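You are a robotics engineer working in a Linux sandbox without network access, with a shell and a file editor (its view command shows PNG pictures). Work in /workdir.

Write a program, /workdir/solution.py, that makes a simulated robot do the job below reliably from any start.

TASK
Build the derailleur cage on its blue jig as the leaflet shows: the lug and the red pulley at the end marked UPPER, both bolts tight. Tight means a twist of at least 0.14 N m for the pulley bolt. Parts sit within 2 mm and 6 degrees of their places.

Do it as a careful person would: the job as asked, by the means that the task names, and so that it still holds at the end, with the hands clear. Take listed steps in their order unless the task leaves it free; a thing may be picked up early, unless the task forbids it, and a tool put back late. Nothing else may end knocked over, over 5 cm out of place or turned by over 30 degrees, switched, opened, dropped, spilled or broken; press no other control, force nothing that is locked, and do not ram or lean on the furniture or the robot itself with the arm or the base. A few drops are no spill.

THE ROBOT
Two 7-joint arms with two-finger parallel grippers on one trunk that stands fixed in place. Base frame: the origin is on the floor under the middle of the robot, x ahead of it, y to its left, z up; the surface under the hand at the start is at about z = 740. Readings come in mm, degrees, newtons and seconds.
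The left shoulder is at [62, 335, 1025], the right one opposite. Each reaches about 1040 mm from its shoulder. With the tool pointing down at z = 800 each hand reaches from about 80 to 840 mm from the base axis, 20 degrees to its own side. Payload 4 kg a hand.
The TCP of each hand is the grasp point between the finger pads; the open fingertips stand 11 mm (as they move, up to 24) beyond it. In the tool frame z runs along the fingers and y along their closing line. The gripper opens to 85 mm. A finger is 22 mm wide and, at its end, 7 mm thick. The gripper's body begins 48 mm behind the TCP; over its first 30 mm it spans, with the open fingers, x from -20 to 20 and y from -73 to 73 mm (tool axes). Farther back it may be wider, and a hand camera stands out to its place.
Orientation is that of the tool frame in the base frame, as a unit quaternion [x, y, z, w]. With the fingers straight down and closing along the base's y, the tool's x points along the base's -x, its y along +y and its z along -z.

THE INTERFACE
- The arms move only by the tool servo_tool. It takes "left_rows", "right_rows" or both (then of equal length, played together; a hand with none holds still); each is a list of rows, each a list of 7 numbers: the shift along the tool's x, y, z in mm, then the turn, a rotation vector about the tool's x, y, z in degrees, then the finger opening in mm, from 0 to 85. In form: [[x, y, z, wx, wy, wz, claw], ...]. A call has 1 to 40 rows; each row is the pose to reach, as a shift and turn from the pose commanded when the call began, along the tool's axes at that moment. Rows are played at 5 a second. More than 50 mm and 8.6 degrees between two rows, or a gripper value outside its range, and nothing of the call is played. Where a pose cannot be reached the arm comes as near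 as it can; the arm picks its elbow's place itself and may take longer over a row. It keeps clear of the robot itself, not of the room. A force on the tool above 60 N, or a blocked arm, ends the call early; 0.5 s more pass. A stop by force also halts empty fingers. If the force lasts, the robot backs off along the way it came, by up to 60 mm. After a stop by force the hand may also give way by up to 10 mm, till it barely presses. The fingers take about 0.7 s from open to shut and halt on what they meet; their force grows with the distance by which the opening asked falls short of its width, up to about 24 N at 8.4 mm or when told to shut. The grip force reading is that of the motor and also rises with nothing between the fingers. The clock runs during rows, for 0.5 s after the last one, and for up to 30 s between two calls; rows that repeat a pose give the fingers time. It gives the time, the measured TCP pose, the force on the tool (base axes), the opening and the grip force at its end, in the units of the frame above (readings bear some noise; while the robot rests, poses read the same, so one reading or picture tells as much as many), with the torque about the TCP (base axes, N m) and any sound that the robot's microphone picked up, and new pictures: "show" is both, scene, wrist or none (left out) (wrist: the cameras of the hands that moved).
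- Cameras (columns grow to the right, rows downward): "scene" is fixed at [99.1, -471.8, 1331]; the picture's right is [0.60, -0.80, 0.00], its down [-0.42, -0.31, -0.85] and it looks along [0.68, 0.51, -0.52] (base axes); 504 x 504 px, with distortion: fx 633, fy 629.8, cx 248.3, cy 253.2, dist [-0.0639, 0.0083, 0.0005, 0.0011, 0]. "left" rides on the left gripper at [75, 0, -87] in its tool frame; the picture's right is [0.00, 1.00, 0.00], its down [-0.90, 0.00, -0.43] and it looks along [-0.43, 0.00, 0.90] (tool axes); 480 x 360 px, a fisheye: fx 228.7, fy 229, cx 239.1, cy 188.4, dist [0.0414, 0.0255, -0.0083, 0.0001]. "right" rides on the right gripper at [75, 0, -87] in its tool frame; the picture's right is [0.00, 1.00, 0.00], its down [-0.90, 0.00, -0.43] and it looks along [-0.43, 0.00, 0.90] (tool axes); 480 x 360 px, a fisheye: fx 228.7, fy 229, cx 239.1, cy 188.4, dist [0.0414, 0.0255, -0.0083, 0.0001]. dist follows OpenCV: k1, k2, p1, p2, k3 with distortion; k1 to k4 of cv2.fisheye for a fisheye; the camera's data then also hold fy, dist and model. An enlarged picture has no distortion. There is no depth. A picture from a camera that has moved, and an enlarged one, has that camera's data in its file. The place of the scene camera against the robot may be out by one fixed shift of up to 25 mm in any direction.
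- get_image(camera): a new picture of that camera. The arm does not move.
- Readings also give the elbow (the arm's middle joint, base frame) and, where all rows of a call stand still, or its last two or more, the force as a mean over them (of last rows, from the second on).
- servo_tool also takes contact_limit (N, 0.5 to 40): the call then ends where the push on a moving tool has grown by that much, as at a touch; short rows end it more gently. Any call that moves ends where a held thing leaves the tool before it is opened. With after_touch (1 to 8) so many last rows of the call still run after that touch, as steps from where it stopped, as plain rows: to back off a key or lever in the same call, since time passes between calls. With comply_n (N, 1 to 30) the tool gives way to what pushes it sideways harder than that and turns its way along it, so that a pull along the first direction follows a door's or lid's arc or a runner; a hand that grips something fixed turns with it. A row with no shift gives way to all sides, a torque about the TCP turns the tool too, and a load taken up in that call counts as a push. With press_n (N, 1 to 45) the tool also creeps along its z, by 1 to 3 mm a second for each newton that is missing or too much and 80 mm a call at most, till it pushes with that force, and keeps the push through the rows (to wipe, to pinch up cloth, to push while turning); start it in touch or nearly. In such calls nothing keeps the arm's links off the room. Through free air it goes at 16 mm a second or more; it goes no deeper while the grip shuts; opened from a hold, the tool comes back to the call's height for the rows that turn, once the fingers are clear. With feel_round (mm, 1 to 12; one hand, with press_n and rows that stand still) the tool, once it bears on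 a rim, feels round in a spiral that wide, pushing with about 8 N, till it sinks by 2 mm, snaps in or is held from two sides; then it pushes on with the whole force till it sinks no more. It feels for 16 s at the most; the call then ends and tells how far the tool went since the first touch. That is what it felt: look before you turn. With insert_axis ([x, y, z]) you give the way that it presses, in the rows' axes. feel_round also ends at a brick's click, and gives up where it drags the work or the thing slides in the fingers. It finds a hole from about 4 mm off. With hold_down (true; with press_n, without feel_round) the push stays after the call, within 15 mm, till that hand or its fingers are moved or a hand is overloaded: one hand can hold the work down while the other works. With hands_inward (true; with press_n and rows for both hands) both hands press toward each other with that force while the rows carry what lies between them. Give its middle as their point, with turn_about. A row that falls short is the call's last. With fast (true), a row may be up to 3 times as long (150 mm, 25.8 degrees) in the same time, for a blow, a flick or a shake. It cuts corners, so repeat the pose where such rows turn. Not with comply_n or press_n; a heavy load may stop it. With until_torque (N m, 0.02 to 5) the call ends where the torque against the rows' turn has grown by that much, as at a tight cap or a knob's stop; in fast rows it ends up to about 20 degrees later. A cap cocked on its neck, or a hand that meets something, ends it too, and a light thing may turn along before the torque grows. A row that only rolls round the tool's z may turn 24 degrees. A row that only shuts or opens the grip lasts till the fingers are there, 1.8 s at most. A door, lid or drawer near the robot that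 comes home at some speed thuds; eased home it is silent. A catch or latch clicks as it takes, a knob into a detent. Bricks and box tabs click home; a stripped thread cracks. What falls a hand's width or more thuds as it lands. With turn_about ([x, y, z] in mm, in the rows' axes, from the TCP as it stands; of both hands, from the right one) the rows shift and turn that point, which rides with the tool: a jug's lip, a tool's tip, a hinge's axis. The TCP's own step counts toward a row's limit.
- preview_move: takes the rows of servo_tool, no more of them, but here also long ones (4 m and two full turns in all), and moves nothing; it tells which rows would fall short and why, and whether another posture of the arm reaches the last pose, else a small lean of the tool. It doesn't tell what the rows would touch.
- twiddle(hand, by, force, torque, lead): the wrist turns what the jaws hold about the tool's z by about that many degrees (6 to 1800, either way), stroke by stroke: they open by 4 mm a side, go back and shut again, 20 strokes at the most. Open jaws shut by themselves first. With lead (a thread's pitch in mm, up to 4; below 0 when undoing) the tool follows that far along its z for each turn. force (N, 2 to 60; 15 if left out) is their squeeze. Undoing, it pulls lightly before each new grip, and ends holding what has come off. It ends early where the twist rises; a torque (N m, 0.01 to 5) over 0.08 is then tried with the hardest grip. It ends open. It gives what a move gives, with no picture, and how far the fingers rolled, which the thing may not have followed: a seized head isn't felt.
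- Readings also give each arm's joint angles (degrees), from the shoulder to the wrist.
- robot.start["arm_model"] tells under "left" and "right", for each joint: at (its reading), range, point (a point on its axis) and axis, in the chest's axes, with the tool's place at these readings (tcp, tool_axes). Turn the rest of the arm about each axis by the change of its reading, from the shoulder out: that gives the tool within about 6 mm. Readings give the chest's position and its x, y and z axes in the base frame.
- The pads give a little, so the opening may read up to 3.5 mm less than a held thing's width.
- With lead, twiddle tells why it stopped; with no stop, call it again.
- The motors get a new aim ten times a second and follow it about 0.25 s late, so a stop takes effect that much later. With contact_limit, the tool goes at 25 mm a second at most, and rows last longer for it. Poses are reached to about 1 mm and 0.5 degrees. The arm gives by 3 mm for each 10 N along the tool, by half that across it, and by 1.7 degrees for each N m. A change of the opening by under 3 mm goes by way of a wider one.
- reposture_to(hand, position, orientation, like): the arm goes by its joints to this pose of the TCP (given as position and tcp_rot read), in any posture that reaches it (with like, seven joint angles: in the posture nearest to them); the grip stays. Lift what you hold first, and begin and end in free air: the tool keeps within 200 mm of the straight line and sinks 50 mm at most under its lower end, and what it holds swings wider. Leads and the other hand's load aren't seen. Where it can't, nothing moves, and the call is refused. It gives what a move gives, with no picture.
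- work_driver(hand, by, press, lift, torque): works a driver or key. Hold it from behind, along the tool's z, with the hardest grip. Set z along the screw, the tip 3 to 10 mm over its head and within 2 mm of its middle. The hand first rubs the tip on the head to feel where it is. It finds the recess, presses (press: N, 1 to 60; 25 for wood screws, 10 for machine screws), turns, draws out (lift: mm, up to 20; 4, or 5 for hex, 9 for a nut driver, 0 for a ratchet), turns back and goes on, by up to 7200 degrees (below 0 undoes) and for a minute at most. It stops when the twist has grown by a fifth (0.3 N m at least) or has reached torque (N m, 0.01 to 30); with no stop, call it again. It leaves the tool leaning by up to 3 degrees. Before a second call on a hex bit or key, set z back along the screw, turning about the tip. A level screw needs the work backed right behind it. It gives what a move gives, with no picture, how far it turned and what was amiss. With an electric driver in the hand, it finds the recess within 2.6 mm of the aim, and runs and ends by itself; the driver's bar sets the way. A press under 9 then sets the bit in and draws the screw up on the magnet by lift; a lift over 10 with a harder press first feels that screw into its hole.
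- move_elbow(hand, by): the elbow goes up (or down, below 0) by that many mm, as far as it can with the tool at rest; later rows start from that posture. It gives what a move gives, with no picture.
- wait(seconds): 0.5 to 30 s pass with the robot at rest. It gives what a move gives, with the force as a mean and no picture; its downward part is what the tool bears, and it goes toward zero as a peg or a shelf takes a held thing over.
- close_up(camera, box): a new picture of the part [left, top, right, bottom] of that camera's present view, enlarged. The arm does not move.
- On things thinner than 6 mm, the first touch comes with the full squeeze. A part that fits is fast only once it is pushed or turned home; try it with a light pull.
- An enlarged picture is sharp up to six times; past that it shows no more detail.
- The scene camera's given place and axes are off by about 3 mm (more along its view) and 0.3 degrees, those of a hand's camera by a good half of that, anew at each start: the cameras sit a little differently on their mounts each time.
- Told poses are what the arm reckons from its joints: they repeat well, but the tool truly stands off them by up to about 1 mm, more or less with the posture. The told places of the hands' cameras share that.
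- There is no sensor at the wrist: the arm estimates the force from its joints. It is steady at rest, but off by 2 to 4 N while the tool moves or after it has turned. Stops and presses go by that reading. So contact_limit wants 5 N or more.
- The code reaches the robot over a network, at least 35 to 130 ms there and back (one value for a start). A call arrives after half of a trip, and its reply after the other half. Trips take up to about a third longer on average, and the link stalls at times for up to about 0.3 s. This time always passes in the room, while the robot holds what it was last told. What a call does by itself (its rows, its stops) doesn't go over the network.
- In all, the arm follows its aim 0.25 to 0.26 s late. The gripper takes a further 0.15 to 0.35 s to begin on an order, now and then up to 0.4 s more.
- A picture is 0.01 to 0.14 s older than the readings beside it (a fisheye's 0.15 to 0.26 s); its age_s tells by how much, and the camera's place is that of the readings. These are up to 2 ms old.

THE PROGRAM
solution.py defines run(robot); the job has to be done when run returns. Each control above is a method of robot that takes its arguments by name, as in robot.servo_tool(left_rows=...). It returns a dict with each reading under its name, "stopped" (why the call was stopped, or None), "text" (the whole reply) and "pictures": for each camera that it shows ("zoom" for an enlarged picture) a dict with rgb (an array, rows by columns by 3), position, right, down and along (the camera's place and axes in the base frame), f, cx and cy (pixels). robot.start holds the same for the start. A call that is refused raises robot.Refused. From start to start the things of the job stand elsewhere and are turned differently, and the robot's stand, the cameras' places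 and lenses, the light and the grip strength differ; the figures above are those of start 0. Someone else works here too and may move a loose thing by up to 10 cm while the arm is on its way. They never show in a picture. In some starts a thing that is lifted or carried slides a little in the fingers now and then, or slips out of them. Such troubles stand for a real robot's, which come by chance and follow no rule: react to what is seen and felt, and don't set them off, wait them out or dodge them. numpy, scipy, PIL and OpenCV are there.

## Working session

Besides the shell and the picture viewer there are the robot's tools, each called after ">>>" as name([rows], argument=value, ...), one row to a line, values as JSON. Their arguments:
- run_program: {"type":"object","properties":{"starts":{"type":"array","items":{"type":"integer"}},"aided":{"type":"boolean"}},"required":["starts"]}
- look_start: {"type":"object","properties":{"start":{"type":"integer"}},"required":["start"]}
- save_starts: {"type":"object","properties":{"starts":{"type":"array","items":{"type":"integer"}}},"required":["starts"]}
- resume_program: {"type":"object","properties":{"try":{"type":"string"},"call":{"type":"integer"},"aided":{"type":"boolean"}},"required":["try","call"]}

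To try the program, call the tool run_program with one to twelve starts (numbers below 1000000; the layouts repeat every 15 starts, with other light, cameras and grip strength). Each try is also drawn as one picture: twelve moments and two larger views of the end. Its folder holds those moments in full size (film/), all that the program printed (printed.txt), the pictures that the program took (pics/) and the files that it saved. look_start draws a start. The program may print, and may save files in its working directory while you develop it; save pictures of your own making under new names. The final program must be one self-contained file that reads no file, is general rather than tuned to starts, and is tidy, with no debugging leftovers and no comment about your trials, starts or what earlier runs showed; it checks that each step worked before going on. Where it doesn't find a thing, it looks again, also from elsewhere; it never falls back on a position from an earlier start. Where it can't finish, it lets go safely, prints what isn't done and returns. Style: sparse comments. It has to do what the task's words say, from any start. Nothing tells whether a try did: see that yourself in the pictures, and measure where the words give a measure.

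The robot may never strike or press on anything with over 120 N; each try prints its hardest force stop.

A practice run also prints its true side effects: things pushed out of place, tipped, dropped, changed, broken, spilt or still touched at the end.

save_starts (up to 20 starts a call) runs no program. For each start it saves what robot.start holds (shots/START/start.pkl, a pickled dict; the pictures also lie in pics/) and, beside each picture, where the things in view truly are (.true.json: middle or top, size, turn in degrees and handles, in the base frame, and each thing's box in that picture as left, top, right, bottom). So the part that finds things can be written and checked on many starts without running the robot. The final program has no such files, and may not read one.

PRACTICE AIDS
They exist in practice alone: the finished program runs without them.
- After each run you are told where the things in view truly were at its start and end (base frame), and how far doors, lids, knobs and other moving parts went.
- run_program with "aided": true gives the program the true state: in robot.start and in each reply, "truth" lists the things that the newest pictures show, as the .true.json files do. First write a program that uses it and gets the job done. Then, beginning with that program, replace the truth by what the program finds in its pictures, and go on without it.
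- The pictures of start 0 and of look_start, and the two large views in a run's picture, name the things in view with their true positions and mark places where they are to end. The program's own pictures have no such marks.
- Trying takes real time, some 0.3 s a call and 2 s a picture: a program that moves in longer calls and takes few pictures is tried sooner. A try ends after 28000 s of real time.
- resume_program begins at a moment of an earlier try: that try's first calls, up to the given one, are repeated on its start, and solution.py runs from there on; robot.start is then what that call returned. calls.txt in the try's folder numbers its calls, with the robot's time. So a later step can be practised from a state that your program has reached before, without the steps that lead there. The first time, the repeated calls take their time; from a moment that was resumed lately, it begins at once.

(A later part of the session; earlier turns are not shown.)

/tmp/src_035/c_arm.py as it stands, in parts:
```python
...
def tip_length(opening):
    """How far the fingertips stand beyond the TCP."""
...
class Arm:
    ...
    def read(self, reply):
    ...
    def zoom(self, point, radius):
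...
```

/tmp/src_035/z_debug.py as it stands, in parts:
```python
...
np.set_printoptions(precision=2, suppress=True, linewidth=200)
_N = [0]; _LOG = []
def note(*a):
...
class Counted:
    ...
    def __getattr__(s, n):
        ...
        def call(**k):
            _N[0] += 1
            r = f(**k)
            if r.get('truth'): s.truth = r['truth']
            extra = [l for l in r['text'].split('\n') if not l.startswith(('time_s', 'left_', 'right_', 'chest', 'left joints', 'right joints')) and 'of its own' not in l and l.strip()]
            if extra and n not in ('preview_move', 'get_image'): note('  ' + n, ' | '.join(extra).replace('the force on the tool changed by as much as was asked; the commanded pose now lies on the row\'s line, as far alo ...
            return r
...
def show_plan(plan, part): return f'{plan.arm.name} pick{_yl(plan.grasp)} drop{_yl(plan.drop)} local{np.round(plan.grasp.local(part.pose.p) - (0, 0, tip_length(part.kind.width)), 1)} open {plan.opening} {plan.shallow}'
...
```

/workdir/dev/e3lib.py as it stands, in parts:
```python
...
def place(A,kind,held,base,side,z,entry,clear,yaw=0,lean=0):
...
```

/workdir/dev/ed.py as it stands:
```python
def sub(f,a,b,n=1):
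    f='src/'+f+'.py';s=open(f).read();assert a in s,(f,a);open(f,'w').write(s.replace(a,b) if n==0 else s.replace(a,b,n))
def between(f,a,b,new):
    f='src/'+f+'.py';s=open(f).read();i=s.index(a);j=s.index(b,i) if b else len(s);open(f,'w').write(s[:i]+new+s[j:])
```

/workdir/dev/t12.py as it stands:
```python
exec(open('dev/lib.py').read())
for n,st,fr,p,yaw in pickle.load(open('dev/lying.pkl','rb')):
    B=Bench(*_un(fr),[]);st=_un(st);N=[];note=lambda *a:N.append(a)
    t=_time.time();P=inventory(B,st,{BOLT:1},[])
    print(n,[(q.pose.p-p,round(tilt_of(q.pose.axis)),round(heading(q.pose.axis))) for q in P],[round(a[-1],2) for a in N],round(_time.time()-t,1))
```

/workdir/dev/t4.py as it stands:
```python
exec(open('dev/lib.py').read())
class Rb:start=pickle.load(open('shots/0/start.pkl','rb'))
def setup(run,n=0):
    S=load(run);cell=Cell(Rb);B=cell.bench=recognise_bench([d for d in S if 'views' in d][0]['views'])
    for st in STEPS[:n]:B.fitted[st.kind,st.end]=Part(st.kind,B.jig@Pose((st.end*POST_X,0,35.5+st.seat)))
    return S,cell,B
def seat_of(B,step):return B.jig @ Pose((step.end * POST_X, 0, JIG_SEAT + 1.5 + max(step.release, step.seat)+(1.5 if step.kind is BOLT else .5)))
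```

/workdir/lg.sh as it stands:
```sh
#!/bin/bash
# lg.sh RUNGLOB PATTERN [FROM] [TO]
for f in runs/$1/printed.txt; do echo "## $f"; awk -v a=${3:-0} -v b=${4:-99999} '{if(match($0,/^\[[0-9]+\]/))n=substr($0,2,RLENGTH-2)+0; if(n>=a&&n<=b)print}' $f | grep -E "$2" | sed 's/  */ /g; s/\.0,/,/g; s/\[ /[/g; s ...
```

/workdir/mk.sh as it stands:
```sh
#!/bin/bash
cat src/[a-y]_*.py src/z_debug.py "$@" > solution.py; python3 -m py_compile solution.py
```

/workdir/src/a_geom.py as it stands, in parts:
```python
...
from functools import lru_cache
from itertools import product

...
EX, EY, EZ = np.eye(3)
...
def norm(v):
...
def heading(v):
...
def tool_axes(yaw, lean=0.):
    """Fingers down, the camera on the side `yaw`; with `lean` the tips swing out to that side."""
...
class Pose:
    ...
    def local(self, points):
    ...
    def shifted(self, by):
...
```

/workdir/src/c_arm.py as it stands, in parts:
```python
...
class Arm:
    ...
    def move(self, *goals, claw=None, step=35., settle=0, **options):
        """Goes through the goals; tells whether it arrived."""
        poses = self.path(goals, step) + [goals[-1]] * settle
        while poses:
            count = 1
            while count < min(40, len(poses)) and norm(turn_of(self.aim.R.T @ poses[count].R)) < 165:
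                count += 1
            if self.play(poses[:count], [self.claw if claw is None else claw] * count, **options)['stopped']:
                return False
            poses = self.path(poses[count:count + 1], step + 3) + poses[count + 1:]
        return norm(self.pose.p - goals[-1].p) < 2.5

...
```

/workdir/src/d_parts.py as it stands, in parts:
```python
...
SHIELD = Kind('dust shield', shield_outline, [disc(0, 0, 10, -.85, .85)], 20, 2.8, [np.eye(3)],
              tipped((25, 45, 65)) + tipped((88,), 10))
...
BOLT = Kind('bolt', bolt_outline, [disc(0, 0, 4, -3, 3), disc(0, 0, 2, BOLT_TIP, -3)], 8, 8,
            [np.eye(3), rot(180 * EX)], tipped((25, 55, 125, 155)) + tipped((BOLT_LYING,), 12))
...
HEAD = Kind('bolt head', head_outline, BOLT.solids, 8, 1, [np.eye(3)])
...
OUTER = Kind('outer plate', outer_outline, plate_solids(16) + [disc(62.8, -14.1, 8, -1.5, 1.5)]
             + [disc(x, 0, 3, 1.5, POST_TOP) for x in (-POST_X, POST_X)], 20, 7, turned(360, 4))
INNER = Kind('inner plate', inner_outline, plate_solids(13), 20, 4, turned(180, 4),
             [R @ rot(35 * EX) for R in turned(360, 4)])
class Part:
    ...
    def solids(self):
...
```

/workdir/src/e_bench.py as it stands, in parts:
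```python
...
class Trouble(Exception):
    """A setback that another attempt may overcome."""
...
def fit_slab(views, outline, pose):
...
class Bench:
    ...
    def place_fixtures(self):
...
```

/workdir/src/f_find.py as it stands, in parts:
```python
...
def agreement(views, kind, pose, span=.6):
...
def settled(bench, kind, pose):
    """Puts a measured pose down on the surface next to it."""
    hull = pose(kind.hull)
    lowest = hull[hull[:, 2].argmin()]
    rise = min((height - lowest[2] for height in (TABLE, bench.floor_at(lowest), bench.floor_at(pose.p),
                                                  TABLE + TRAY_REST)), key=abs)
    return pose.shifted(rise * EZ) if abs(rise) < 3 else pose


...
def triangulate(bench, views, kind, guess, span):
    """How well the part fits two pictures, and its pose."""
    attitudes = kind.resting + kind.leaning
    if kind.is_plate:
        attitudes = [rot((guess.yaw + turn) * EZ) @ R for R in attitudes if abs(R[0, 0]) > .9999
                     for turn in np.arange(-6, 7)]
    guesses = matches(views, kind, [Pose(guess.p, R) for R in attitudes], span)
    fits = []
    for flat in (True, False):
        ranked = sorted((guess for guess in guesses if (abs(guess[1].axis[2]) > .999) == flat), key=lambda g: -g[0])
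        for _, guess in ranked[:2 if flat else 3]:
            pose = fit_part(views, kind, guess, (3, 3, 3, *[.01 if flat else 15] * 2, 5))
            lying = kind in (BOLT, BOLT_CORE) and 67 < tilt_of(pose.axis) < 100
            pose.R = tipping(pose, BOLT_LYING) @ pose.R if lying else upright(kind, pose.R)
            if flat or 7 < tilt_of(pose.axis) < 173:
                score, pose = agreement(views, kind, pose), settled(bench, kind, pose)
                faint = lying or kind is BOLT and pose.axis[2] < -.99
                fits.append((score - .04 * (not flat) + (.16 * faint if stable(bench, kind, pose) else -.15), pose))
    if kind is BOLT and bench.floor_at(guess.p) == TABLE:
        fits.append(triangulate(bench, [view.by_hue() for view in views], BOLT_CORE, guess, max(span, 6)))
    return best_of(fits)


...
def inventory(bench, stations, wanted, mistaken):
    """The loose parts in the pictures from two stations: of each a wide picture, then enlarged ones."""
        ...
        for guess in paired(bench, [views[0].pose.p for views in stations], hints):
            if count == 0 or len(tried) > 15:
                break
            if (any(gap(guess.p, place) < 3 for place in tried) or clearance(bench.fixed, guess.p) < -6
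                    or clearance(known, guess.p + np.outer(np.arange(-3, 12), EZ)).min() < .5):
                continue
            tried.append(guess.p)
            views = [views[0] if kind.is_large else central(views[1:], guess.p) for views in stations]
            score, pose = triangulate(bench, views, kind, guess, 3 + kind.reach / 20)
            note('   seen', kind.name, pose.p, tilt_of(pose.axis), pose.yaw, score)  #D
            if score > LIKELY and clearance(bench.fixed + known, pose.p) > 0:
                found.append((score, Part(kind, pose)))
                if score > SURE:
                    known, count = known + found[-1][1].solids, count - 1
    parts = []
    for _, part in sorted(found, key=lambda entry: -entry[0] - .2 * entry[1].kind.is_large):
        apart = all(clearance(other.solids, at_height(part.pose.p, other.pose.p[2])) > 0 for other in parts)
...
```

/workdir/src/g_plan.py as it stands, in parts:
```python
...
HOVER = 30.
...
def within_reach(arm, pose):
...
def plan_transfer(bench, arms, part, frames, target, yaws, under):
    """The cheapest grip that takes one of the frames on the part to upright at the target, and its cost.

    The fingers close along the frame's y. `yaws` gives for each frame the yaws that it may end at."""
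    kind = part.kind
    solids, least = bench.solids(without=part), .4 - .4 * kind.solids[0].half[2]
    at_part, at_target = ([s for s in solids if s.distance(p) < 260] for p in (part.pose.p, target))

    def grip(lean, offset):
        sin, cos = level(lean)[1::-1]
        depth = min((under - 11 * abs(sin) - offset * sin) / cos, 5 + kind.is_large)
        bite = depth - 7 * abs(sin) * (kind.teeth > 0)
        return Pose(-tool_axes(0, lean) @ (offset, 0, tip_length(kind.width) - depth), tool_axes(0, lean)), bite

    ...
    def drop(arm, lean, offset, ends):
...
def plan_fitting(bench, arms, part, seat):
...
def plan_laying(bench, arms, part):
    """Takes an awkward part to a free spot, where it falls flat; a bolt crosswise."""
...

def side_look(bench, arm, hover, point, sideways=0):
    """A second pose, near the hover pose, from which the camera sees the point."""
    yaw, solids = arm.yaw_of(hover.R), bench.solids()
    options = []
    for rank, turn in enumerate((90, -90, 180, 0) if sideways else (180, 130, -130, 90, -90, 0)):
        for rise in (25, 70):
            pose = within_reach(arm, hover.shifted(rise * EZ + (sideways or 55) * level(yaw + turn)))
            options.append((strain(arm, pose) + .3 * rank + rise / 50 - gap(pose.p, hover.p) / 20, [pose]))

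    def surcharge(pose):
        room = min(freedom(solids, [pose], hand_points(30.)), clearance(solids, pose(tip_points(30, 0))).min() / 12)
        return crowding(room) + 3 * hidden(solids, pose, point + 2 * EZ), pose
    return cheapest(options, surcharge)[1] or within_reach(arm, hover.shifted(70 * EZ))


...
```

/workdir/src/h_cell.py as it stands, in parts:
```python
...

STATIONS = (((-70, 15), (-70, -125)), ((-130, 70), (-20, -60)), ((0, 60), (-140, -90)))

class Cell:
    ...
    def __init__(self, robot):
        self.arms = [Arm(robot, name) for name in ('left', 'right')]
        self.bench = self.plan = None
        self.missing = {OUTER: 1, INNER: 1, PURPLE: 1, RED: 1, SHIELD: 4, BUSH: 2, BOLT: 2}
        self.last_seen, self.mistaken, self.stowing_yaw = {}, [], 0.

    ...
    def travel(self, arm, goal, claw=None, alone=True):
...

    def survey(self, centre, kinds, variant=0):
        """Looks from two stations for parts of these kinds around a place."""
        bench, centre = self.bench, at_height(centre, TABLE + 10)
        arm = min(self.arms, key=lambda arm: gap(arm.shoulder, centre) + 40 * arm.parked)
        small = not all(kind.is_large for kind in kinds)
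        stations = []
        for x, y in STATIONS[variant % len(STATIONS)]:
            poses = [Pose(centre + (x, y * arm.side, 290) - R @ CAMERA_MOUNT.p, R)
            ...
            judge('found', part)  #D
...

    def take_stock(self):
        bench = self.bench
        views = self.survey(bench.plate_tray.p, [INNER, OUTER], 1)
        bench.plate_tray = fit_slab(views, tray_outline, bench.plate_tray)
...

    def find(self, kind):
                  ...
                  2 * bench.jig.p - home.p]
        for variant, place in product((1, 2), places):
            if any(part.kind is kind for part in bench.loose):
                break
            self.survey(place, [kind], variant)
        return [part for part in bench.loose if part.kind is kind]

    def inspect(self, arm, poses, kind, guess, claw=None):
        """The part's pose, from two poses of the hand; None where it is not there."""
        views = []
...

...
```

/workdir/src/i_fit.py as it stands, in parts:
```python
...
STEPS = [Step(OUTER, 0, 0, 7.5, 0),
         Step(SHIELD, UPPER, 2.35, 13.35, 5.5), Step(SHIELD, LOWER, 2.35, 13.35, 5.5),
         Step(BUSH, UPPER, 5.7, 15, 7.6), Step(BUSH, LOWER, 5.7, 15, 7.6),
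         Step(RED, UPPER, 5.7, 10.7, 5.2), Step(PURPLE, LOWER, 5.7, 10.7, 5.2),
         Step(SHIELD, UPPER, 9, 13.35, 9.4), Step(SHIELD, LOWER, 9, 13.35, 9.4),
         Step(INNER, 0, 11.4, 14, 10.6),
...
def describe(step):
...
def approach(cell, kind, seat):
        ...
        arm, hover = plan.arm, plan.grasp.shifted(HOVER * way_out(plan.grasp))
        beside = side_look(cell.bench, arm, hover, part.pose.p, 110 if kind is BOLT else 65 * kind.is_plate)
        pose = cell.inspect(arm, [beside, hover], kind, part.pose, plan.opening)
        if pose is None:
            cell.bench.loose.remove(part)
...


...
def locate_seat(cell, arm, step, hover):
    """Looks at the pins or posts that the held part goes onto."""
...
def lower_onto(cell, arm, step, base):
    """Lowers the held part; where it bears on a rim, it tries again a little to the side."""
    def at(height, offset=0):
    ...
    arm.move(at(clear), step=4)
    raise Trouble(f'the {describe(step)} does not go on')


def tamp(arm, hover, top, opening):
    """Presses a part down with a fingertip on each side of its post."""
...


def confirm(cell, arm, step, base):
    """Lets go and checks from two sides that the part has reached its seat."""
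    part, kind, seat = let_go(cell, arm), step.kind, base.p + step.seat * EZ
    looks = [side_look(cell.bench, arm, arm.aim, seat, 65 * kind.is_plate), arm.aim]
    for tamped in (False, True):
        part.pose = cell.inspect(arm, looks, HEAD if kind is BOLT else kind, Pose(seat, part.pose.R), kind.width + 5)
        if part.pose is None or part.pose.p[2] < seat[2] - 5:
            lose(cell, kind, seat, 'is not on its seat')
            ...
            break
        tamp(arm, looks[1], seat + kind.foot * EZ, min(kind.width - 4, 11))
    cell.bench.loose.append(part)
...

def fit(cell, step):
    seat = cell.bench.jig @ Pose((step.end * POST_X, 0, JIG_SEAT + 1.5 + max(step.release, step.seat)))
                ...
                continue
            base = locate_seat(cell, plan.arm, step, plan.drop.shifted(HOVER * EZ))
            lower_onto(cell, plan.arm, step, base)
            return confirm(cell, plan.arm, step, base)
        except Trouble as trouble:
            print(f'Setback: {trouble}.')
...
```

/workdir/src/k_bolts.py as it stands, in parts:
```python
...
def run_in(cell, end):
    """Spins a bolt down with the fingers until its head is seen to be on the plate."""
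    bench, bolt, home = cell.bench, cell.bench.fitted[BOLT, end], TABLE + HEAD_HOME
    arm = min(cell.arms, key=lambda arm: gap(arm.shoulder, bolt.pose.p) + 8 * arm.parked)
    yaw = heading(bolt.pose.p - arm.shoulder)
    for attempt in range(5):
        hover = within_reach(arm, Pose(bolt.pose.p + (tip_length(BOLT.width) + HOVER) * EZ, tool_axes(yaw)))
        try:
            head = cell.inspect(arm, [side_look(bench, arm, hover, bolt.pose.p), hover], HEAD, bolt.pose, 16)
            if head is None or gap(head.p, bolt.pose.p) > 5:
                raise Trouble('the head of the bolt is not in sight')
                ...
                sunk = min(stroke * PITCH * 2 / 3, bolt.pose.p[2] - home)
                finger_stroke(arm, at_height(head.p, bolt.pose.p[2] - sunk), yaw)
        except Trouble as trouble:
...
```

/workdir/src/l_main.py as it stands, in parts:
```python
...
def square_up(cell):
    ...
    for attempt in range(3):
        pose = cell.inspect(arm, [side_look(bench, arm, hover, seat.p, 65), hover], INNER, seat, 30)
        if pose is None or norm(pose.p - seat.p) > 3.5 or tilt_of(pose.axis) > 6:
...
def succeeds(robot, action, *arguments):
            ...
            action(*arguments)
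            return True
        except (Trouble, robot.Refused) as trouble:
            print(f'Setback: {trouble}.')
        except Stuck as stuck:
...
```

```bash
cd /workdir; python3 - <<'E'
exec(open('dev/ed.py').read())
sub('g_plan',".4 - .4 * kind.solids[0].half[2]","-.3 * kind.solids[0].half[2]")
sub('g_plan','''def side_look(''','''def overhead(arm, point):
    return within_reach(arm, Pose(point + (tip_length(0) + HOVER) * EZ, tool_axes(heading(point - arm.shoulder))))


def side_look(''')
sub('k_bolts','''    yaw = heading(bolt.pose.p - arm.shoulder)
    for attempt in range(5):
        hover = within_reach(arm, Pose(bolt.pose.p + (tip_length(BOLT.width) + HOVER) * EZ, tool_axes(yaw)))
        try:
            head = cell.inspect(arm, [side_look(bench, arm, hover, bolt.pose.p), hover], HEAD, bolt.pose, 16)
''','''    hover = overhead(arm, bolt.pose.p)
    for attempt in range(5):
        try:
            head = cell.inspect(arm, hover, HEAD, bolt.pose, 16, 65 * (attempt > 1))
''')
sub('k_bolts',"bolt.pose.p[2] - sunk), yaw)","bolt.pose.p[2] - sunk), hover.yaw)")
sub('k_bolts',"    bench, bolt, home = cell.bench, cell.bench.fitted[BOLT, end]","    bolt, home = cell.bench.fitted[BOLT, end]")
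between('h_cell','    def inspect(','        score, pose = triangulate','''    def inspect(self, arm, hover, kind, guess, claw, sideways=0):
        """The part's pose, seen from beside the hover pose and from there; None where it is not there."""
        views = []
        for pose in (side_look(self.bench, arm, hover, guess.p, sideways), hover):
            self.travel(arm, pose, claw)
            views.append(arm.zoom(guess.p, kind.reach + 12))
''')
sub('i_fit','''        beside = side_look(cell.bench, arm, hover, part.pose.p, 110 if kind is BOLT else 65 * kind.is_plate)
        pose = cell.inspect(arm, [beside, hover], kind, part.pose, plan.opening)
''','''        pose = cell.inspect(arm, hover, kind, part.pose, plan.opening, 110 if kind is BOLT else 65 * kind.is_plate)
''')
sub('l_main',"cell.inspect(arm, [side_look(bench, arm, hover, seat.p, 65), hover], INNER, seat, 30)","cell.inspect(arm, hover, INNER, seat, 30, 65)")
between('i_fit','    looks = [side_look',"        if part.pose is None or part.pose.p[2]",'''    hover, sought = arm.aim, (HEAD if kind is BOLT else kind, Pose(seat, part.pose.R), kind.width + 5)
    for tamped in (False, True):
        part.pose = (cell.inspect(arm, hover, *sought, 65 * kind.is_plate)
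                     or cell.inspect(arm, overhead(arm, seat), *sought, 65))
''')
sub('i_fit',"tamp(arm, looks[1],","tamp(arm, hover,")
sub('i_fit','''"""Lowers the held part; where it bears on a rim, it tries again a little to the side."""''','''"""Lowers the held part, trying a little to the side where it bears on a rim; tells whether it went on."""''')
sub('i_fit','''/ 2):
            return
''','''/ 2):
            return True
''')
sub('i_fit','''    raise Trouble(f'the {describe(step)} does not go on')
''','''    return False
''')
sub('i_fit','''            base = locate_seat(cell, plan.arm, step, plan.drop.shifted(HOVER * EZ))
            lower_onto(cell, plan.arm, step, base)
            return confirm(cell, plan.arm, step, base)
''','''            return place(cell, plan, step)
''')
sub('i_fit','''def fit(cell, step):''','''def place(cell, plan, step):
    for lift in (0, 15):
        base = locate_seat(cell, plan.arm, step, plan.drop.shifted((HOVER + lift) * EZ))
        if lower_onto(cell, plan.arm, step, base):
            return confirm(cell, plan.arm, step, base)
    raise Trouble(f'the {describe(step)} does not go on')


def fit(cell, step):''')
sub('z_debug',"            if r.get('truth'): s.truth","""            if 'left_elbow' in r and r['left_elbow'][1] > _ELB[0] + 15: _ELB[0] = r['left_elbow'][1]; note('elbow', r['left_elbow'], r['left_position'])
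            if r.get('truth'): s.truth""")
sub('z_debug',"_N = [0];","_N = [0]; _ELB = [380];")
E
./mk.sh dev/none.py; cat dev/t11.py; python3 dev/t11.py 035_start8 035_start4 | grep -i shield | sed 's/  */ /g'
```

```text
exec(open('dev/t4.py').read())
import time
# plans for all parts as surveyed
for run in sys.argv[1:]:
    S,cell,B=setup(run,0);sv=[d for d in S if d['tag']=='survey'][:2];del S
    note_=note;note=lambda *a:0
    for d,t in zip(sv,('plate_tray','parts_tray')):
        B.loose+=inventory(B,d['stations'],{KN[k]:cell.missing[KN[k]] for k in d['kinds']},[])
        setattr(B,t,fit_slab([s[0] for s in d['stations']],tray_outline,getattr(B,t)))
    B.place_fixtures();print('##',run,B.parts_tray.p,len(B.loose))
    for st in STEPS:
        ps=[p for p in B.loose if p.kind is st.kind];t=time.time()
        if ps:
            try:
                part,plan,direct=choose(cell,ps,seat_of(B,st));B.loose.remove(part)
                c=(plan_fitting(B,cell.arms,part,seat_of(B,st)) if direct else plan_laying(B,cell.arms,part))[0]
                if c>2.2 or not direct or os.environ.get('V'):print(st.kind.name,part.pose.p,round(tilt_of(part.pose.axis)),direct,round(c,1),show_plan(plan,part),round(time.time()-t))
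            except Trouble as e:print(e,[p.pose.p for p in ps])
        else:print('none',st.kind.name)
        B.fitted[st.kind,st.end]=Part(st.kind,B.jig@Pose((st.end*POST_X,0,35.5+st.seat)))
the dust shield lies where the fingers cannot take it [array([ 642.42, -131.45, 748.96])]
dust shield [ 582.37 -246.83 740.85] 0 True 4.2 left pick(-90, 25) drop(-30, 25) local[-9.2 0. 0.1] open 28 True 3
```

```bash
cd /workdir; ./lg.sh 035_start8 'plan dust|gripped|Setb' | grep -A2 "748\|749" | head -20; cat > /tmp/p.py <<'E'
exec(open('dev/t4.py').read())
S,cell,B=setup('035_start8',8)
for z in (748.85,748.96):
  for d in ((0,0),(.8,0),(-.8,0),(0,.8),(0,-.8)):
    P=Part(SHIELD,Pose((642.42+d[0],-131.45+d[1],z)));B.loose=[P]
    for f in (lambda:plan_fitting(B,cell.arms,P,seat_of(B,STEPS[8])),lambda:plan_laying(B,cell.arms,P)):
        c,p=f();print(B.parts_tray.local(P.pose.p),'%.1f'%c,show_plan(p,P) if p else '',end=' | ')
    print()
E
python3 /tmp/p.py | sed 's/  */ /g'
```

```text
[229] plan dust shield [642.96 -131.37 748.85] True 2.68 right pick(45 10) drop(30 10) local[-9.2 -0. -0.1] open 28 True
[233] plan dust shield [642.48 -132. 748.85] True 2.38 right pick(45 10) drop(30 10) local[-9.2 0. -0.1] open 28 True
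[237] gripped 20.1 [0.1 0.2 2.8] [0. 1.37 -0.58] [-9.32 0.37 23.68]
Setback: the dust shield is no longer in the fingers.
[261] plan dust shield [641.86 -132.32 748.85] True 2.68 right pick(45 10) drop(30 10) local[-9.2 -0. -0.1] open 28 True
[265] plan dust shield [641.16 -132.87 748.85] True 2.38 right pick(45 10) drop(30 10) local[-9.2 0. -0.1] open 28 True
[269] gripped 19.7 [-0.7 0.6 5.9] [0.92 0.74 -0.68] [-9.03 -0.06 23.95]
[290] gripped 20.1 [0.8 0.8 0.4] [0.19 -0.42 -0.6 ] [-0.28 -0. 20.65]
[-55.27 20.34 8.85] 3.8 right pick(45, 15) drop(30, 15) local[-9.2 -0. -0. ] open 28 True | [-55.27 20.34 8.85] 3.6 right pick(45, 10) drop(45, 10) local[-9.2 0. -0.2] open 28 True | 
[-54.47 20.34 8.85] 3.8 right pick(45, 15) drop(30, 15) local[-9.2 -0. -0. ] open 28 True | [-54.47 20.34 8.85] 3.6 right pick(45, 10) drop(45, 10) local[-9.2 0. -0.2] open 28 True | 
[-56.07 20.34 8.85] 3.8 right pick(45, 15) drop(30, 15) local[-9.2 -0. -0. ] open 28 True | [-56.07 20.34 8.85] 3.6 right pick(45, 10) drop(45, 10) local[-9.2 0. -0.2] open 28 True | 
[-55.27 21.14 8.85] 3.8 right pick(45, 15) drop(30, 15) local[-9.2 -0. -0. ] open 28 True | [-55.27 21.14 8.85] 3.6 right pick(45, 10) drop(45, 10) local[-9.2 0. -0.2] open 28 True | 
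[-55.27 19.54 8.85] 3.8 right pick(45, 15) drop(30, 15) local[-9.2 -0. -0. ] open 28 True | [-55.27 19.54 8.85] 3.6 right pick(45, 10) drop(45, 10) local[-9.2 0. -0.2] open 28 True | 
[-55.27 20.34 8.96] 3.8 right pick(45, 15) drop(30, 15) local[-9.2 -0. -0. ] open 28 True | [-55.27 20.34 8.96] 3.6 right pick(45, 10) drop(45, 10) local[-9.2 0. -0.2] open 28 True | 
[-54.47 20.34 8.96] 3.8 right pick(45, 15) drop(30, 15) local[-9.2 -0. -0. ] open 28 True | [-54.47 20.34 8.96] 3.6 right pick(45, 10) drop(45, 10) local[-9.2 0. -0.2] open 28 True | 
[-56.07 20.34 8.96] 3.8 right pick(45, 15) drop(30, 15) local[-9.2 -0. -0. ] open 28 True | [-56.07 20.34 8.96] 3.6 right pick(45, 10) drop(45, 10) local[-9.2 0. -0.2] open 28 True | 
[-55.27 21.14 8.96] 3.8 right pick(45, 15) drop(30, 15) local[-9.2 -0. -0. ] open 28 True | [-55.27 21.14 8.96] 3.6 right pick(45, 10) drop(45, 10) local[-9.2 0. -0.2] open 28 True | 
[-55.27 19.54 8.96] 3.8 right pick(45, 15) drop(30, 15) local[-9.2 -0. -0. ] open 28 True | [-55.27 19.54 8.96] 3.6 right pick(45, 10) drop(45, 10) local[-9.2 0. -0.2] open 28 True | 
```

```bash
cd /workdir; cat > /tmp/p.py <<'E'
exec(open('dev/t4.py').read())
S,cell,B=setup('035_start8',8);print(B.parts_tray.p,B.parts_tray.yaw)
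d=[d for d in S if d['tag']=='survey'][1]
B.parts_tray=fit_slab([s[0] for s in d['stations']],tray_outline,B.parts_tray);B.place_fixtures();print(B.parts_tray.p,B.parts_tray.yaw)
L=inventory(B,d['stations'],{SHIELD:4},[])
for P in L[-1:]+[Part(SHIELD,Pose((642.42+d[0],-131.45+d[1],748.85))) for d in ((0,0),(.8,0),(-.8,0),(0,.8),(0,-.8))]:
    B.loose=[P]
    for f in (lambda:plan_fitting(B,cell.arms,P,seat_of(B,STEPS[8])),lambda:plan_laying(B,cell.arms,P)):
        c,p=f();print(B.parts_tray.local(P.pose.p),'%.1f'%c,show_plan(p,P) if p else '',end=' | ')
    print()
E
python3 /tmp/p.py | sed 's/  */ /g'
```

```text
[ 697.67 -151.84 740. ] -0.047229161174413996
[ 698.38 -152.99 740. ] -0.1602864206931977
[0] seen dust shield [ 642.42 -131.45 748.96] 18.67 148.84 0.66
[0] seen dust shield [ 626.03 -211.42 760.85] 0.0 0.0 0.78
[0] seen dust shield [626.28 -96.42 760.85] 0.0 -0.0 0.82
[0] seen dust shield [ 626.02 -173.17 760.85] 0.0 -0.0 0.83
[-56.01 21.39 8.96] inf | [-56.01 21.39 8.96] inf | 
[-56.02 21.38 8.85] 3.8 right pick(45, 15) drop(30, 15) local[-9.2 -0. -0. ] open 28 True | [-56.02 21.38 8.85] 3.6 right pick(45, 10) drop(45, 10) local[-9.2 0. -0.2] open 28 True | 
[-55.22 21.38 8.85] 3.8 right pick(45, 15) drop(30, 15) local[-9.2 -0. -0. ] open 28 True | [-55.22 21.38 8.85] 3.6 right pick(45, 10) drop(45, 10) local[-9.2 0. -0.2] open 28 True | 
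[-56.82 21.38 8.85] 3.7 right pick(30, 15) drop(30, 15) local[-9.2 -0. -0. ] open 28 True | [-56.82 21.38 8.85] 3.6 right pick(30, 10) drop(45, 10) local[-9.2 0. -0.2] open 28 True | 
[-56.02 22.18 8.85] 3.7 right pick(30, 15) drop(30, 15) local[-9.2 -0. -0. ] open 28 True | [-56.02 22.18 8.85] 3.6 right pick(45, 10) drop(45, 10) local[-9.2 0. -0.2] open 28 True | 
[-56.01 20.58 8.85] 3.8 right pick(45, 15) drop(30, 15) local[-9.2 -0. -0. ] open 28 True | [-56.01 20.58 8.85] 3.6 right pick(45, 10) drop(45, 10) local[-9.2 0. -0.2] open 28 True | 
```

```bash
cd /workdir; python3 - <<'E'
exec(open('dev/ed.py').read())
sub('f_find',"if abs(rise) < 3 else pose","if -3 < rise < 6 else pose")
sub('f_find','''                score, pose = agreement(views, kind, pose), settled(bench, kind, pose)
''','''                seen, pose = pose, settled(bench, kind, pose)
                score = agreement(views, kind, seen) - .04 * (not flat) - .03 * max(norm(pose.p - seen.p) - 1.5, 0)
''')
sub('f_find',"fits.append((score - .04 * (not flat) + (","fits.append((score + (")
sub('h_cell',"def survey(self, centre, kinds, variant=0):","def survey(self, centre, kinds):")
sub('h_cell',"in STATIONS[variant % len(STATIONS)]:","in next(self.stations):")
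sub('h_cell',"[INNER, OUTER], 1)","[INNER, OUTER])")
sub('h_cell',"STATIONS = (((-70, 15), (-70, -125)), ((-130, 70), (-20, -60)), ((0, 60), (-140, -90)))","STATIONS = (((-130, 70), (-20, -60)), ((-70, 15), (-70, -125)), ((0, 60), (-140, -90)), ((-50, 70), (-90, -80)),\n            ((-140, 20), (-10, -70)))")
sub('h_cell',"for variant, place in product((1, 2), places):","for place in places[:1] + 2 * places:")
sub('h_cell',"self.survey(place, [kind], variant)","self.survey(place, [kind])")
sub('h_cell',"        self.last_seen, self.mistaken, self.stowing_yaw = {}, [], 0.","        self.last_seen, self.mistaken, self.stations, self.stowing_yaw = {}, [], cycle(STATIONS), 0.")
sub('a_geom',"import product","import cycle, product")
E
./mk.sh dev/none.py; python3 /tmp/p.py | grep seen; python3 dev/t12.py; df -h /workdir | tail -1; du -sh runs; nproc
```

```text
[0]    seen dust shield [ 642.65 -131.58  748.85] 0.0 -0.0 0.62
[0]    seen dust shield [ 626.03 -211.42  760.85] 0.0 0.0 0.78
[0]    seen dust shield [626.28 -96.42 760.85] 0.0 -0.0 0.82
[0]    seen dust shield [ 626.02 -173.17  760.85] 0.0 -0.0 0.83
[0]    seen dust shield [834.15 -65.3  749.2 ] 61.86 5.34 0.39
[0]    seen dust shield [ 659.84 -195.82  756.98] 59.25 138.67 0.36
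[0]    seen dust shield [ 772.55 -214.1   781.75] 88.71 -140.41 0.25
[0]    seen dust shield [664.73  -7.33 748.19] 49.88 -1.64 0.3
[0]    seen dust shield [663.92 -21.68 749.48] 66.42 8.3 0.26
[0]    seen dust shield [665.11 -14.72 749.05] 59.61 -177.7 0.32
[0]    seen dust shield [664.86  -7.31 748.31] 51.2 -3.33 0.31
[0]    seen dust shield [660.81 -22.91 750.03] 86.83 178.38 0.42
452 [(array([ 0.41,  0.83, -0.01]), 78, -18)] [0.8] 1.8
474 [(array([ 0.02,  1.02, -0.01]), 78, -17)] [0.77] 1.8
568 [(array([-0.79,  0.71, -0.01]), 78, -16)] [0.76] 1.6
346 [(array([-0.32,  1.22,  0.  ]), 78, -101)] [0.11, 0.75] 2.6
368 [(array([-0.08,  0.83,  0.02]), 78, -97)] [0.77] 1.8
396 [(array([-0.08,  0.48,  0.02]), 78, -96)] [np.float64(0.42), 0.68] 2.6
423 [(array([-0.51,  0.32,  0.01]), 78, -98)] [np.float64(0.3), 0.67] 2.0
/dev/vda        252G  8.5G   73G  11% /
6.8G	runs
2
```

>>> run_program(starts=[15,16,17,18,20,22,23,24,25,27,28,29], aided=true)

```text
start 15: the program ran to its end; ended at 1499 s after 1146 calls; force stops 0; side effects: none; picture: runs/039_start15/film.png
truly, at the start (base frame, mm): outer cage plate middle [651.0, 164.0, 767.0], turned -90.0 degrees; inner cage plate middle [739.0, 167.0, 761.0], turned -95.0 degrees; upper pulley middle [708.0, -165.0, 762.0], turned -90.0 degrees; pulley bush middle [660.0, -165.0, 762.0], turned -90.0 degrees; dust shield middle [626.0, -148.0, 761.0], turned -90.0 degrees; dust shield middle [626.0, -224.0, 761.0], turned -90.0 degrees; lower pulley middle [708.0, -243.0, 762.0], turned -90.0 degrees; pulley bush middle [662.0, -192.0, 750.0], turned -94.0 degrees; dust shield middle [626.0, -186.0, 761.0], turned -90.0 degrees; dust shield middle [626.0, -262.0, 761.0], turned -90.0 degrees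; pulley bolt middle [808.0, -134.0, 747.0], turned -80.0 degrees; pulley bolt middle [791.0, -205.0, 755.0], turned -70.0 degrees; nineteen tooth sprocket middle [628.0, -406.0, 788.0], turned 90.0 degrees; hex driver middle [768.0, -253.0, 815.0], turned -90.0 degrees; seventeen tooth sprocket middle [683.0, -406.0, 784.0], turned 90.0 degrees; twenty-five tooth sprocket middle [737.0, -407.0, 801.0], turned 90.0 degrees
truly, at the end (base frame, mm): outer cage plate middle [691.0, -16.0, 781.0], turned -90.0 degrees; inner cage plate middle [688.0, -20.0, 787.0], turned -90.0 degrees; upper pulley middle [688.0, 26.0, 781.0], turned -45.0 degrees; lower pulley middle [687.0, -66.0, 781.0], turned 5.0 degrees; pulley bolt middle [688.0, 26.0, 787.0], turned -64.0 degrees; pulley bolt middle [688.0, -66.0, 787.0], turned 120.0 degrees; fifteen tooth sprocket middle [628.0, -522.0, 780.0], turned 90.0 degrees; nineteen tooth sprocket middle [628.0, -406.0, 788.0], turned 90.0 degrees; twenty-one tooth sprocket middle [683.0, -522.0, 793.0], turned 90.0 degrees; seventeen tooth sprocket middle [683.0, -406.0, 784.0], turned 90.0 degrees
                                                                                                                                                                                                                                                                                                                                                                                                                                                                                                                                                                                                                                                                                                                                                                                                                                                                                                                                                                                                                                                                                                                                                                                                                                                                                        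                                                                                                                                                                                                                                                                                                                                                                                                                                                                                                                                                                                                                                                                                                                                                                                                                                                                                                                                                                                                                                                                                                                                                                                                                                                                                                          .

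start 16: the program ran to its end; ended at 1128 s after 810 calls; force stops 0; side effects: none; picture: runs/039_start16/film.png
truly, at the start (base frame, mm): outer cage plate middle [551.0, 214.0, 767.0], turned -90.0 degrees; inner cage plate middle [619.0, 219.0, 756.0], turned -90.0 degrees; upper pulley middle [608.0, -115.0, 762.0], turned -90.0 degrees; pulley bush middle [560.0, -115.0, 762.0], turned -90.0 degrees; dust shield middle [526.0, -98.0, 761.0], turned -90.0 degrees; dust shield middle [526.0, -174.0, 761.0], turned -90.0 degrees; lower pulley middle [608.0, -193.0, 762.0], turned -90.0 degrees; pulley bush middle [560.0, -195.0, 762.0], turned -90.0 degrees; dust shield middle [526.0, -136.0, 761.0], turned -90.0 degrees; dust shield middle [527.0, -225.0, 755.0], turned -94.0 degrees; pulley bolt middle [745.0, -89.0, 747.0], turned -63.0 degrees; pulley bolt middle [764.0, -131.0, 747.0], turned 150.0 degrees; nineteen tooth sprocket middle [528.0, -356.0, 788.0], turned 90.0 degrees; seventeen tooth sprocket middle [583.0, -356.0, 784.0], turned 90.0 degrees; hex driver middle [668.0, -203.0, 815.0], turned -90.0 degrees; twenty-five tooth sprocket middle [637.0, -357.0, 801.0], turned 90.0 degrees
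truly, at the end (base frame, mm): outer cage plate middle [591.0, 34.0, 781.0], turned -91.0 degrees; inner cage plate middle [588.0, 30.0, 787.0], turned -91.0 degrees; upper pulley middle [589.0, 76.0, 781.0], turned -67.0 degrees; lower pulley middle [587.0, -16.0, 781.0], turned -3.0 degrees; pulley bolt middle [589.0, 76.0, 787.0], turned -62.0 degrees; pulley bolt middle [587.0, -16.0, 787.0], turned 164.0 degrees; fifteen tooth sprocket middle [528.0, -472.0, 780.0], turned 90.0 degrees; nineteen tooth sprocket middle [528.0, -356.0, 788.0], turned 90.0 degrees; twenty-one tooth sprocket middle [583.0, -472.0, 793.0], turned 90.0 degrees; seventeen tooth sprocket middle [583.0, -356.0, 784.0], turned 90.0 degrees; twenty-three tooth sprocket middle [638.0, -472.0, 797.0], turned 90.0 degrees; twenty-five tooth sprocket middle [637.0, -357.0, 801.0], turned 90.0 degrees; thirteen tooth sprocket middle [506.0, -740.0, 765.0], turned -99.0 degrees; hex driver middle [668.0, -203.0, 815.0], turned -119.0 degrees; cassette spacer middle [578.0, -740.0, 765.0], turned -90.0 degrees
                                                                                                                                                                                                                                                                                                                                                                                                                                                                                                                                                                                                                                                                                                                                                                                                                                                                                                                                                                                                                                                                                                                                                                                                                                                                                                                                                  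                                                                                                                                                                                                                                                                                                                                                                                                                                                                                                                                                                                                                                                                                                                                                                                                                                                                                                                                                                                                                                                                                                                                                                                                                                                .

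start 17: the program ran to its end; ended at 1046 s after 670 calls; force stops 0; side effects: none; picture: runs/039_start17/film.png
truly, at the start (base frame, mm): outer cage plate middle [551.0, 164.0, 767.0], turned -90.0 degrees; inner cage plate middle [668.0, 163.0, 756.0], turned -90.0 degrees; upper pulley middle [608.0, -165.0, 762.0], turned -90.0 degrees; pulley bush middle [562.0, -177.0, 750.0], turned -92.0 degrees; dust shield middle [526.0, -148.0, 761.0], turned -90.0 degrees; dust shield middle [526.0, -224.0, 761.0], turned -90.0 degrees; lower pulley middle [608.0, -243.0, 762.0], turned -90.0 degrees; pulley bush middle [560.0, -245.0, 762.0], turned -90.0 degrees; dust shield middle [526.0, -186.0, 761.0], turned -90.0 degrees; dust shield middle [526.0, -262.0, 761.0], turned -90.0 degrees; nineteen tooth sprocket middle [528.0, -406.0, 788.0], turned 90.0 degrees; seventeen tooth sprocket middle [583.0, -406.0, 784.0], turned 90.0 degrees; hex driver middle [668.0, -253.0, 815.0], turned -90.0 degrees; twenty-five tooth sprocket middle [637.0, -407.0, 801.0], turned 90.0 degrees; twenty-one tooth sprocket middle [583.0, -522.0, 793.0], turned 90.0 degrees; fifteen tooth sprocket middle [528.0, -522.0, 780.0], turned 90.0 degrees
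truly, at the end (base frame, mm): outer cage plate middle [591.0, -15.0, 781.0], turned -90.0 degrees; inner cage plate middle [588.0, -20.0, 787.0], turned 90.0 degrees; upper pulley middle [587.0, 26.0, 781.0], turned -65.0 degrees; lower pulley middle [587.0, -66.0, 781.0], turned 0.0 degrees; pulley bolt middle [588.0, 26.0, 787.0], turned -83.0 degrees; pulley bolt middle [588.0, -66.0, 787.0], turned -161.0 degrees; fifteen tooth sprocket middle [528.0, -522.0, 780.0], turned 90.0 degrees; nineteen tooth sprocket middle [528.0, -406.0, 788.0], turned 90.0 degrees; twenty-one tooth sprocket middle [583.0, -522.0, 793.0], turned 90.0 degrees; seventeen tooth sprocket middle [583.0, -406.0, 784.0], turned 90.0 degrees; twenty-three tooth sprocket middle [638.0, -522.0, 797.0], turned 90.0 degrees; twenty-five tooth sprocket middle [637.0, -407.0, 801.0], turned 90.0 degrees; thirteen tooth sprocket middle [506.0, -790.0, 765.0], turned -99.0 degrees; hex driver middle [667.0, -252.0, 816.0], turned -79.0 degrees; cassette spacer middle [578.0, -790.0, 765.0], turned -90.0 degrees
                                                                                                                                                                                                                                                                                                                                                                                                                                                                                                                                                                                                                                                                                                                                                                                                                                                                                                                                                                                                                                                                                                                                                                                                                                                                                                                                                  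                                                                                                                                                                                                                                                                                                                                                                                                                                                                                                                                                                                                                                                                                                                                                                                                                                                                                                                                                                                                                                                                                                                                                                                                                                                .

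start 18: the program ran to its end; ended at 869 s after 554 calls; force stops 0; side effects: none; picture: runs/039_start18/film.png
truly, at the start (base frame, mm): outer cage plate middle [651.0, 314.0, 767.0], turned -90.0 degrees; inner cage plate middle [730.0, 314.0, 761.0], turned -94.0 degrees; upper pulley middle [708.0, -15.0, 762.0], turned -90.0 degrees; pulley bush middle [660.0, -15.0, 762.0], turned -90.0 degrees; dust shield middle [626.0, 2.0, 761.0], turned -90.0 degrees; dust shield middle [626.0, -74.0, 761.0], turned -90.0 degrees; lower pulley middle [708.0, -93.0, 762.0], turned -90.0 degrees; pulley bush middle [660.0, -95.0, 762.0], turned -90.0 degrees; dust shield middle [626.0, -36.0, 761.0], turned -90.0 degrees; dust shield middle [626.0, -112.0, 761.0], turned -90.0 degrees; pulley bolt middle [840.0, 62.0, 747.0], turned -108.0 degrees; pulley bolt middle [816.0, -48.0, 747.0], turned 10.0 degrees; nineteen tooth sprocket middle [628.0, -256.0, 788.0], turned 90.0 degrees; seventeen tooth sprocket middle [683.0, -256.0, 784.0], turned 90.0 degrees; fifteen tooth sprocket middle [628.0, -372.0, 780.0], turned 90.0 degrees; hex driver middle [768.0, -103.0, 815.0], turned -90.0 degrees
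truly, at the end (base frame, mm): outer cage plate middle [691.0, 134.0, 781.0], turned -91.0 degrees; inner cage plate middle [688.0, 130.0, 787.0], turned 89.0 degrees; upper pulley middle [689.0, 176.0, 781.0], turned -19.0 degrees; pulley bush middle [689.0, 176.0, 781.0], turned -75.0 degrees; dust shield middle [689.0, 176.0, 778.0], turned -75.0 degrees; dust shield middle [689.0, 176.0, 785.0], turned -106.0 degrees; lower pulley middle [687.0, 84.0, 781.0], turned -73.0 degrees; pulley bush middle [687.0, 84.0, 781.0], turned -73.0 degrees; dust shield middle [687.0, 84.0, 778.0], turned -73.0 degrees; dust shield middle [687.0, 84.0, 785.0], turned -76.0 degrees; pulley bolt middle [689.0, 176.0, 787.0], turned -95.0 degrees; pulley bolt middle [687.0, 84.0, 787.0], turned 55.0 degrees; fifteen tooth sprocket middle [628.0, -372.0, 780.0], turned 90.0 degrees; nineteen tooth sprocket middle [628.0, -256.0, 788.0], turned 90.0 degrees; twenty-one tooth sprocket middle [683.0, -372.0, 793.0], turned 90.0 degrees; seventeen tooth sprocket middle [683.0, -256.0, 784.0], turned 90.0 degrees
                                                                                                                                                                                                                                                                                                                                                                                                                                                                                                                                                                                                                                                                                                                                                                                                                                                                                                                                                                                                                                                                                                                                                                                                                                                                                                                                     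                                                                                                                                                                                                                                                                                                                                                                                                                                                                                                                                                                                                                                                                                                                                                                                                                                                                                                                                                                                                                                                                                                                                                                                                                                                             .

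start 20: the program ran to its end; ended at 1164 s after 829 calls; force stops 0; side effects: none; picture: runs/039_start20/film.png
truly, at the start (base frame, mm): outer cage plate middle [601.0, 213.0, 767.0], turned -90.0 degrees; inner cage plate middle [709.0, 219.0, 761.0], turned -91.0 degrees; upper pulley middle [658.0, -115.0, 762.0], turned -90.0 degrees; pulley bush middle [611.0, -127.0, 750.0], turned -92.0 degrees; dust shield middle [576.0, -98.0, 761.0], turned -90.0 degrees; dust shield middle [576.0, -174.0, 761.0], turned -90.0 degrees; lower pulley middle [658.0, -193.0, 762.0], turned -90.0 degrees; pulley bush middle [608.0, -161.0, 750.0], turned -88.0 degrees; dust shield middle [576.0, -136.0, 761.0], turned -94.0 degrees; dust shield middle [607.0, -218.0, 749.0], turned -87.0 degrees; pulley bolt middle [802.0, -32.0, 747.0], turned 22.0 degrees; pulley bolt middle [809.0, -121.0, 747.0], turned 97.0 degrees; nineteen tooth sprocket middle [578.0, -357.0, 788.0], turned 90.0 degrees; seventeen tooth sprocket middle [633.0, -357.0, 784.0], turned 90.0 degrees; hex driver middle [718.0, -203.0, 815.0], turned -90.0 degrees; twenty-five tooth sprocket middle [687.0, -357.0, 801.0], turned 90.0 degrees
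truly, at the end (base frame, mm): outer cage plate middle [641.0, 34.0, 781.0], turned -91.0 degrees; inner cage plate middle [638.0, 30.0, 787.0], turned -91.0 degrees; upper pulley middle [638.0, 76.0, 781.0], turned -71.0 degrees; lower pulley middle [637.0, -16.0, 781.0], turned -2.0 degrees; pulley bolt middle [638.0, 76.0, 787.0], turned 6.0 degrees; pulley bolt middle [637.0, -16.0, 787.0], turned 128.0 degrees; fifteen tooth sprocket middle [578.0, -472.0, 780.0], turned 90.0 degrees; nineteen tooth sprocket middle [578.0, -357.0, 788.0], turned 90.0 degrees; twenty-one tooth sprocket middle [633.0, -472.0, 793.0], turned 90.0 degrees; seventeen tooth sprocket middle [633.0, -357.0, 784.0], turned 90.0 degrees; twenty-three tooth sprocket middle [688.0, -472.0, 797.0], turned 90.0 degrees; twenty-five tooth sprocket middle [687.0, -357.0, 801.0], turned 90.0 degrees; thirteen tooth sprocket middle [556.0, -740.0, 765.0], turned -99.0 degrees
                                                                                                                                                                                                                                                                                                                                                                                                                                                                                                                                                                                                                                                                                                                                                                                                                                                                                                                                                                                                                                                                                                                                                                                                                                                                                                                                                                                                                                                                                          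                                                                                                                                                                                                                                                                                                                                                                                                                                                                                                                                                                                                                                                                                                                                                                                                                                                                                                                                                                                                                                                                                                        .

start 22: the program ran to its end; ended at 1610 s after 778 calls; force stops 0; side effects: none; picture: runs/039_start22/film.png
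truly, at the start (base frame, mm): outer cage plate middle [601.0, 214.0, 767.0], turned -90.0 degrees; inner cage plate middle [693.0, 215.0, 761.0], turned -90.0 degrees; upper pulley middle [658.0, -115.0, 762.0], turned -90.0 degrees; pulley bush middle [711.0, -111.0, 750.0], turned -90.0 degrees; dust shield middle [576.0, -98.0, 761.0], turned -90.0 degrees; dust shield middle [576.0, -174.0, 761.0], turned -90.0 degrees; lower pulley middle [658.0, -193.0, 762.0], turned -90.0 degrees; pulley bush middle [610.0, -195.0, 762.0], turned -90.0 degrees; dust shield middle [576.0, -136.0, 761.0], turned -90.0 degrees; dust shield middle [576.0, -212.0, 761.0], turned -90.0 degrees; nineteen tooth sprocket middle [578.0, -356.0, 788.0], turned 90.0 degrees; hex driver middle [718.0, -203.0, 815.0], turned -90.0 degrees; seventeen tooth sprocket middle [633.0, -356.0, 784.0], turned 90.0 degrees; twenty-five tooth sprocket middle [687.0, -357.0, 801.0], turned 90.0 degrees; fifteen tooth sprocket middle [578.0, -472.0, 780.0], turned 90.0 degrees; twenty-one tooth sprocket middle [633.0, -472.0, 793.0], turned 90.0 degrees
truly, at the end (base frame, mm): outer cage plate middle [641.0, 35.0, 781.0], turned -91.0 degrees; inner cage plate middle [638.0, 31.0, 786.0], turned 90.0 degrees; upper pulley middle [638.0, 77.0, 781.0], turned -65.0 degrees; pulley bush middle [637.0, -16.0, 781.0], turned -123.0 degrees; dust shield middle [638.0, 77.0, 785.0], turned -90.0 degrees; dust shield middle [637.0, -16.0, 778.0], turned -72.0 degrees; lower pulley middle [637.0, -16.0, 781.0], turned 1.0 degrees; pulley bush middle [638.0, 77.0, 781.0], turned -91.0 degrees; dust shield middle [717.0, -38.0, 741.0], turned -137.0 degrees; dust shield middle [638.0, 77.0, 778.0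], turned -71.0 degrees; pulley bolt middle [495.0, 31.0, 743.0], turned 115.0 degrees; fifteen tooth sprocket middle [578.0, -472.0, 780.0], turned 90.0 degrees; nineteen tooth sprocket middle [578.0, -356.0, 788.0], turned 90.0 degrees; twenty-one tooth sprocket middle [633.0, -472.0, 793.0], turned 90.0 degrees; seventeen tooth sprocket middle [633.0, -356.0, 784.0], turned 90.0 degrees; twenty-three tooth sprocket middle [688.0, -472.0, 797.0], turned 90.0 degrees
                                                                                                                                                                                                                                                                                                                                                                                                                                                                                                                                                                                                                                                                                                                                                                                                                                                                                                                                                                                                                                                                                                                                                                                                                                                                                                                                                                                                                                                                                                                                                                                                                                                                                                                                                                                                                                                                                                                                                                                                       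                                                                                                                                                                                                                                                                                                                                                                                                                                                                                                                                                                                           .

start 23: the program ran to its end; ended at 1007 s after 589 calls; force stops 0; side effects: none; picture: runs/039_start23/film.png
truly, at the start (base frame, mm): outer cage plate middle [651.0, 214.0, 767.0], turned -90.0 degrees; inner cage plate middle [743.0, 215.0, 761.0], turned -90.0 degrees; upper pulley middle [708.0, -115.0, 762.0], turned -90.0 degrees; pulley bush middle [659.0, -100.0, 750.0], turned -84.0 degrees; dust shield middle [626.0, -98.0, 761.0], turned -90.0 degrees; dust shield middle [626.0, -174.0, 761.0], turned -90.0 degrees; lower pulley middle [708.0, -193.0, 762.0], turned -90.0 degrees; pulley bush middle [660.0, -195.0, 762.0], turned -90.0 degrees; dust shield middle [643.0, -132.0, 749.0], turned -91.0 degrees; dust shield middle [626.0, -212.0, 761.0], turned -90.0 degrees; pulley bolt middle [756.0, -108.0, 755.0], turned 179.0 degrees; pulley bolt middle [775.0, -152.0, 755.0], turned 146.0 degrees; nineteen tooth sprocket middle [628.0, -356.0, 788.0], turned 90.0 degrees; hex driver middle [768.0, -203.0, 815.0], turned -90.0 degrees; seventeen tooth sprocket middle [683.0, -356.0, 784.0], turned 90.0 degrees; twenty-five tooth sprocket middle [737.0,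 -357.0, 801.0], turned 90.0 degrees
truly, at the end (base frame, mm): outer cage plate middle [691.0, 35.0, 781.0], turned -91.0 degrees; inner cage plate middle [688.0, 30.0, 787.0], turned -90.0 degrees; upper pulley middle [688.0, 77.0, 781.0], turned -67.0 degrees; lower pulley middle [687.0, -16.0, 781.0], turned -1.0 degrees; pulley bolt middle [689.0, 77.0, 787.0], turned 165.0 degrees; pulley bolt middle [687.0, -15.0, 787.0], turned 161.0 degrees; fifteen tooth sprocket middle [628.0, -472.0, 780.0], turned 90.0 degrees; nineteen tooth sprocket middle [628.0, -356.0, 788.0], turned 90.0 degrees; twenty-one tooth sprocket middle [683.0, -472.0, 793.0], turned 90.0 degrees; seventeen tooth sprocket middle [683.0, -356.0, 784.0], turned 90.0 degrees
                                                                                                                                                                                                                                                                                                                                                                                                                                                                                                                                                                                                                                                                                                                                                                                                                                                                                                                                                                                                                                                                                                                                                                                                                                                                                                                                                                                                                                                                                                                                                                                                                                                                                               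                                                                                                                                                                                                                                                                                                                                                                                                                                                                                                                                                                                                                                                                                                                                                                                                                                                                                                   .

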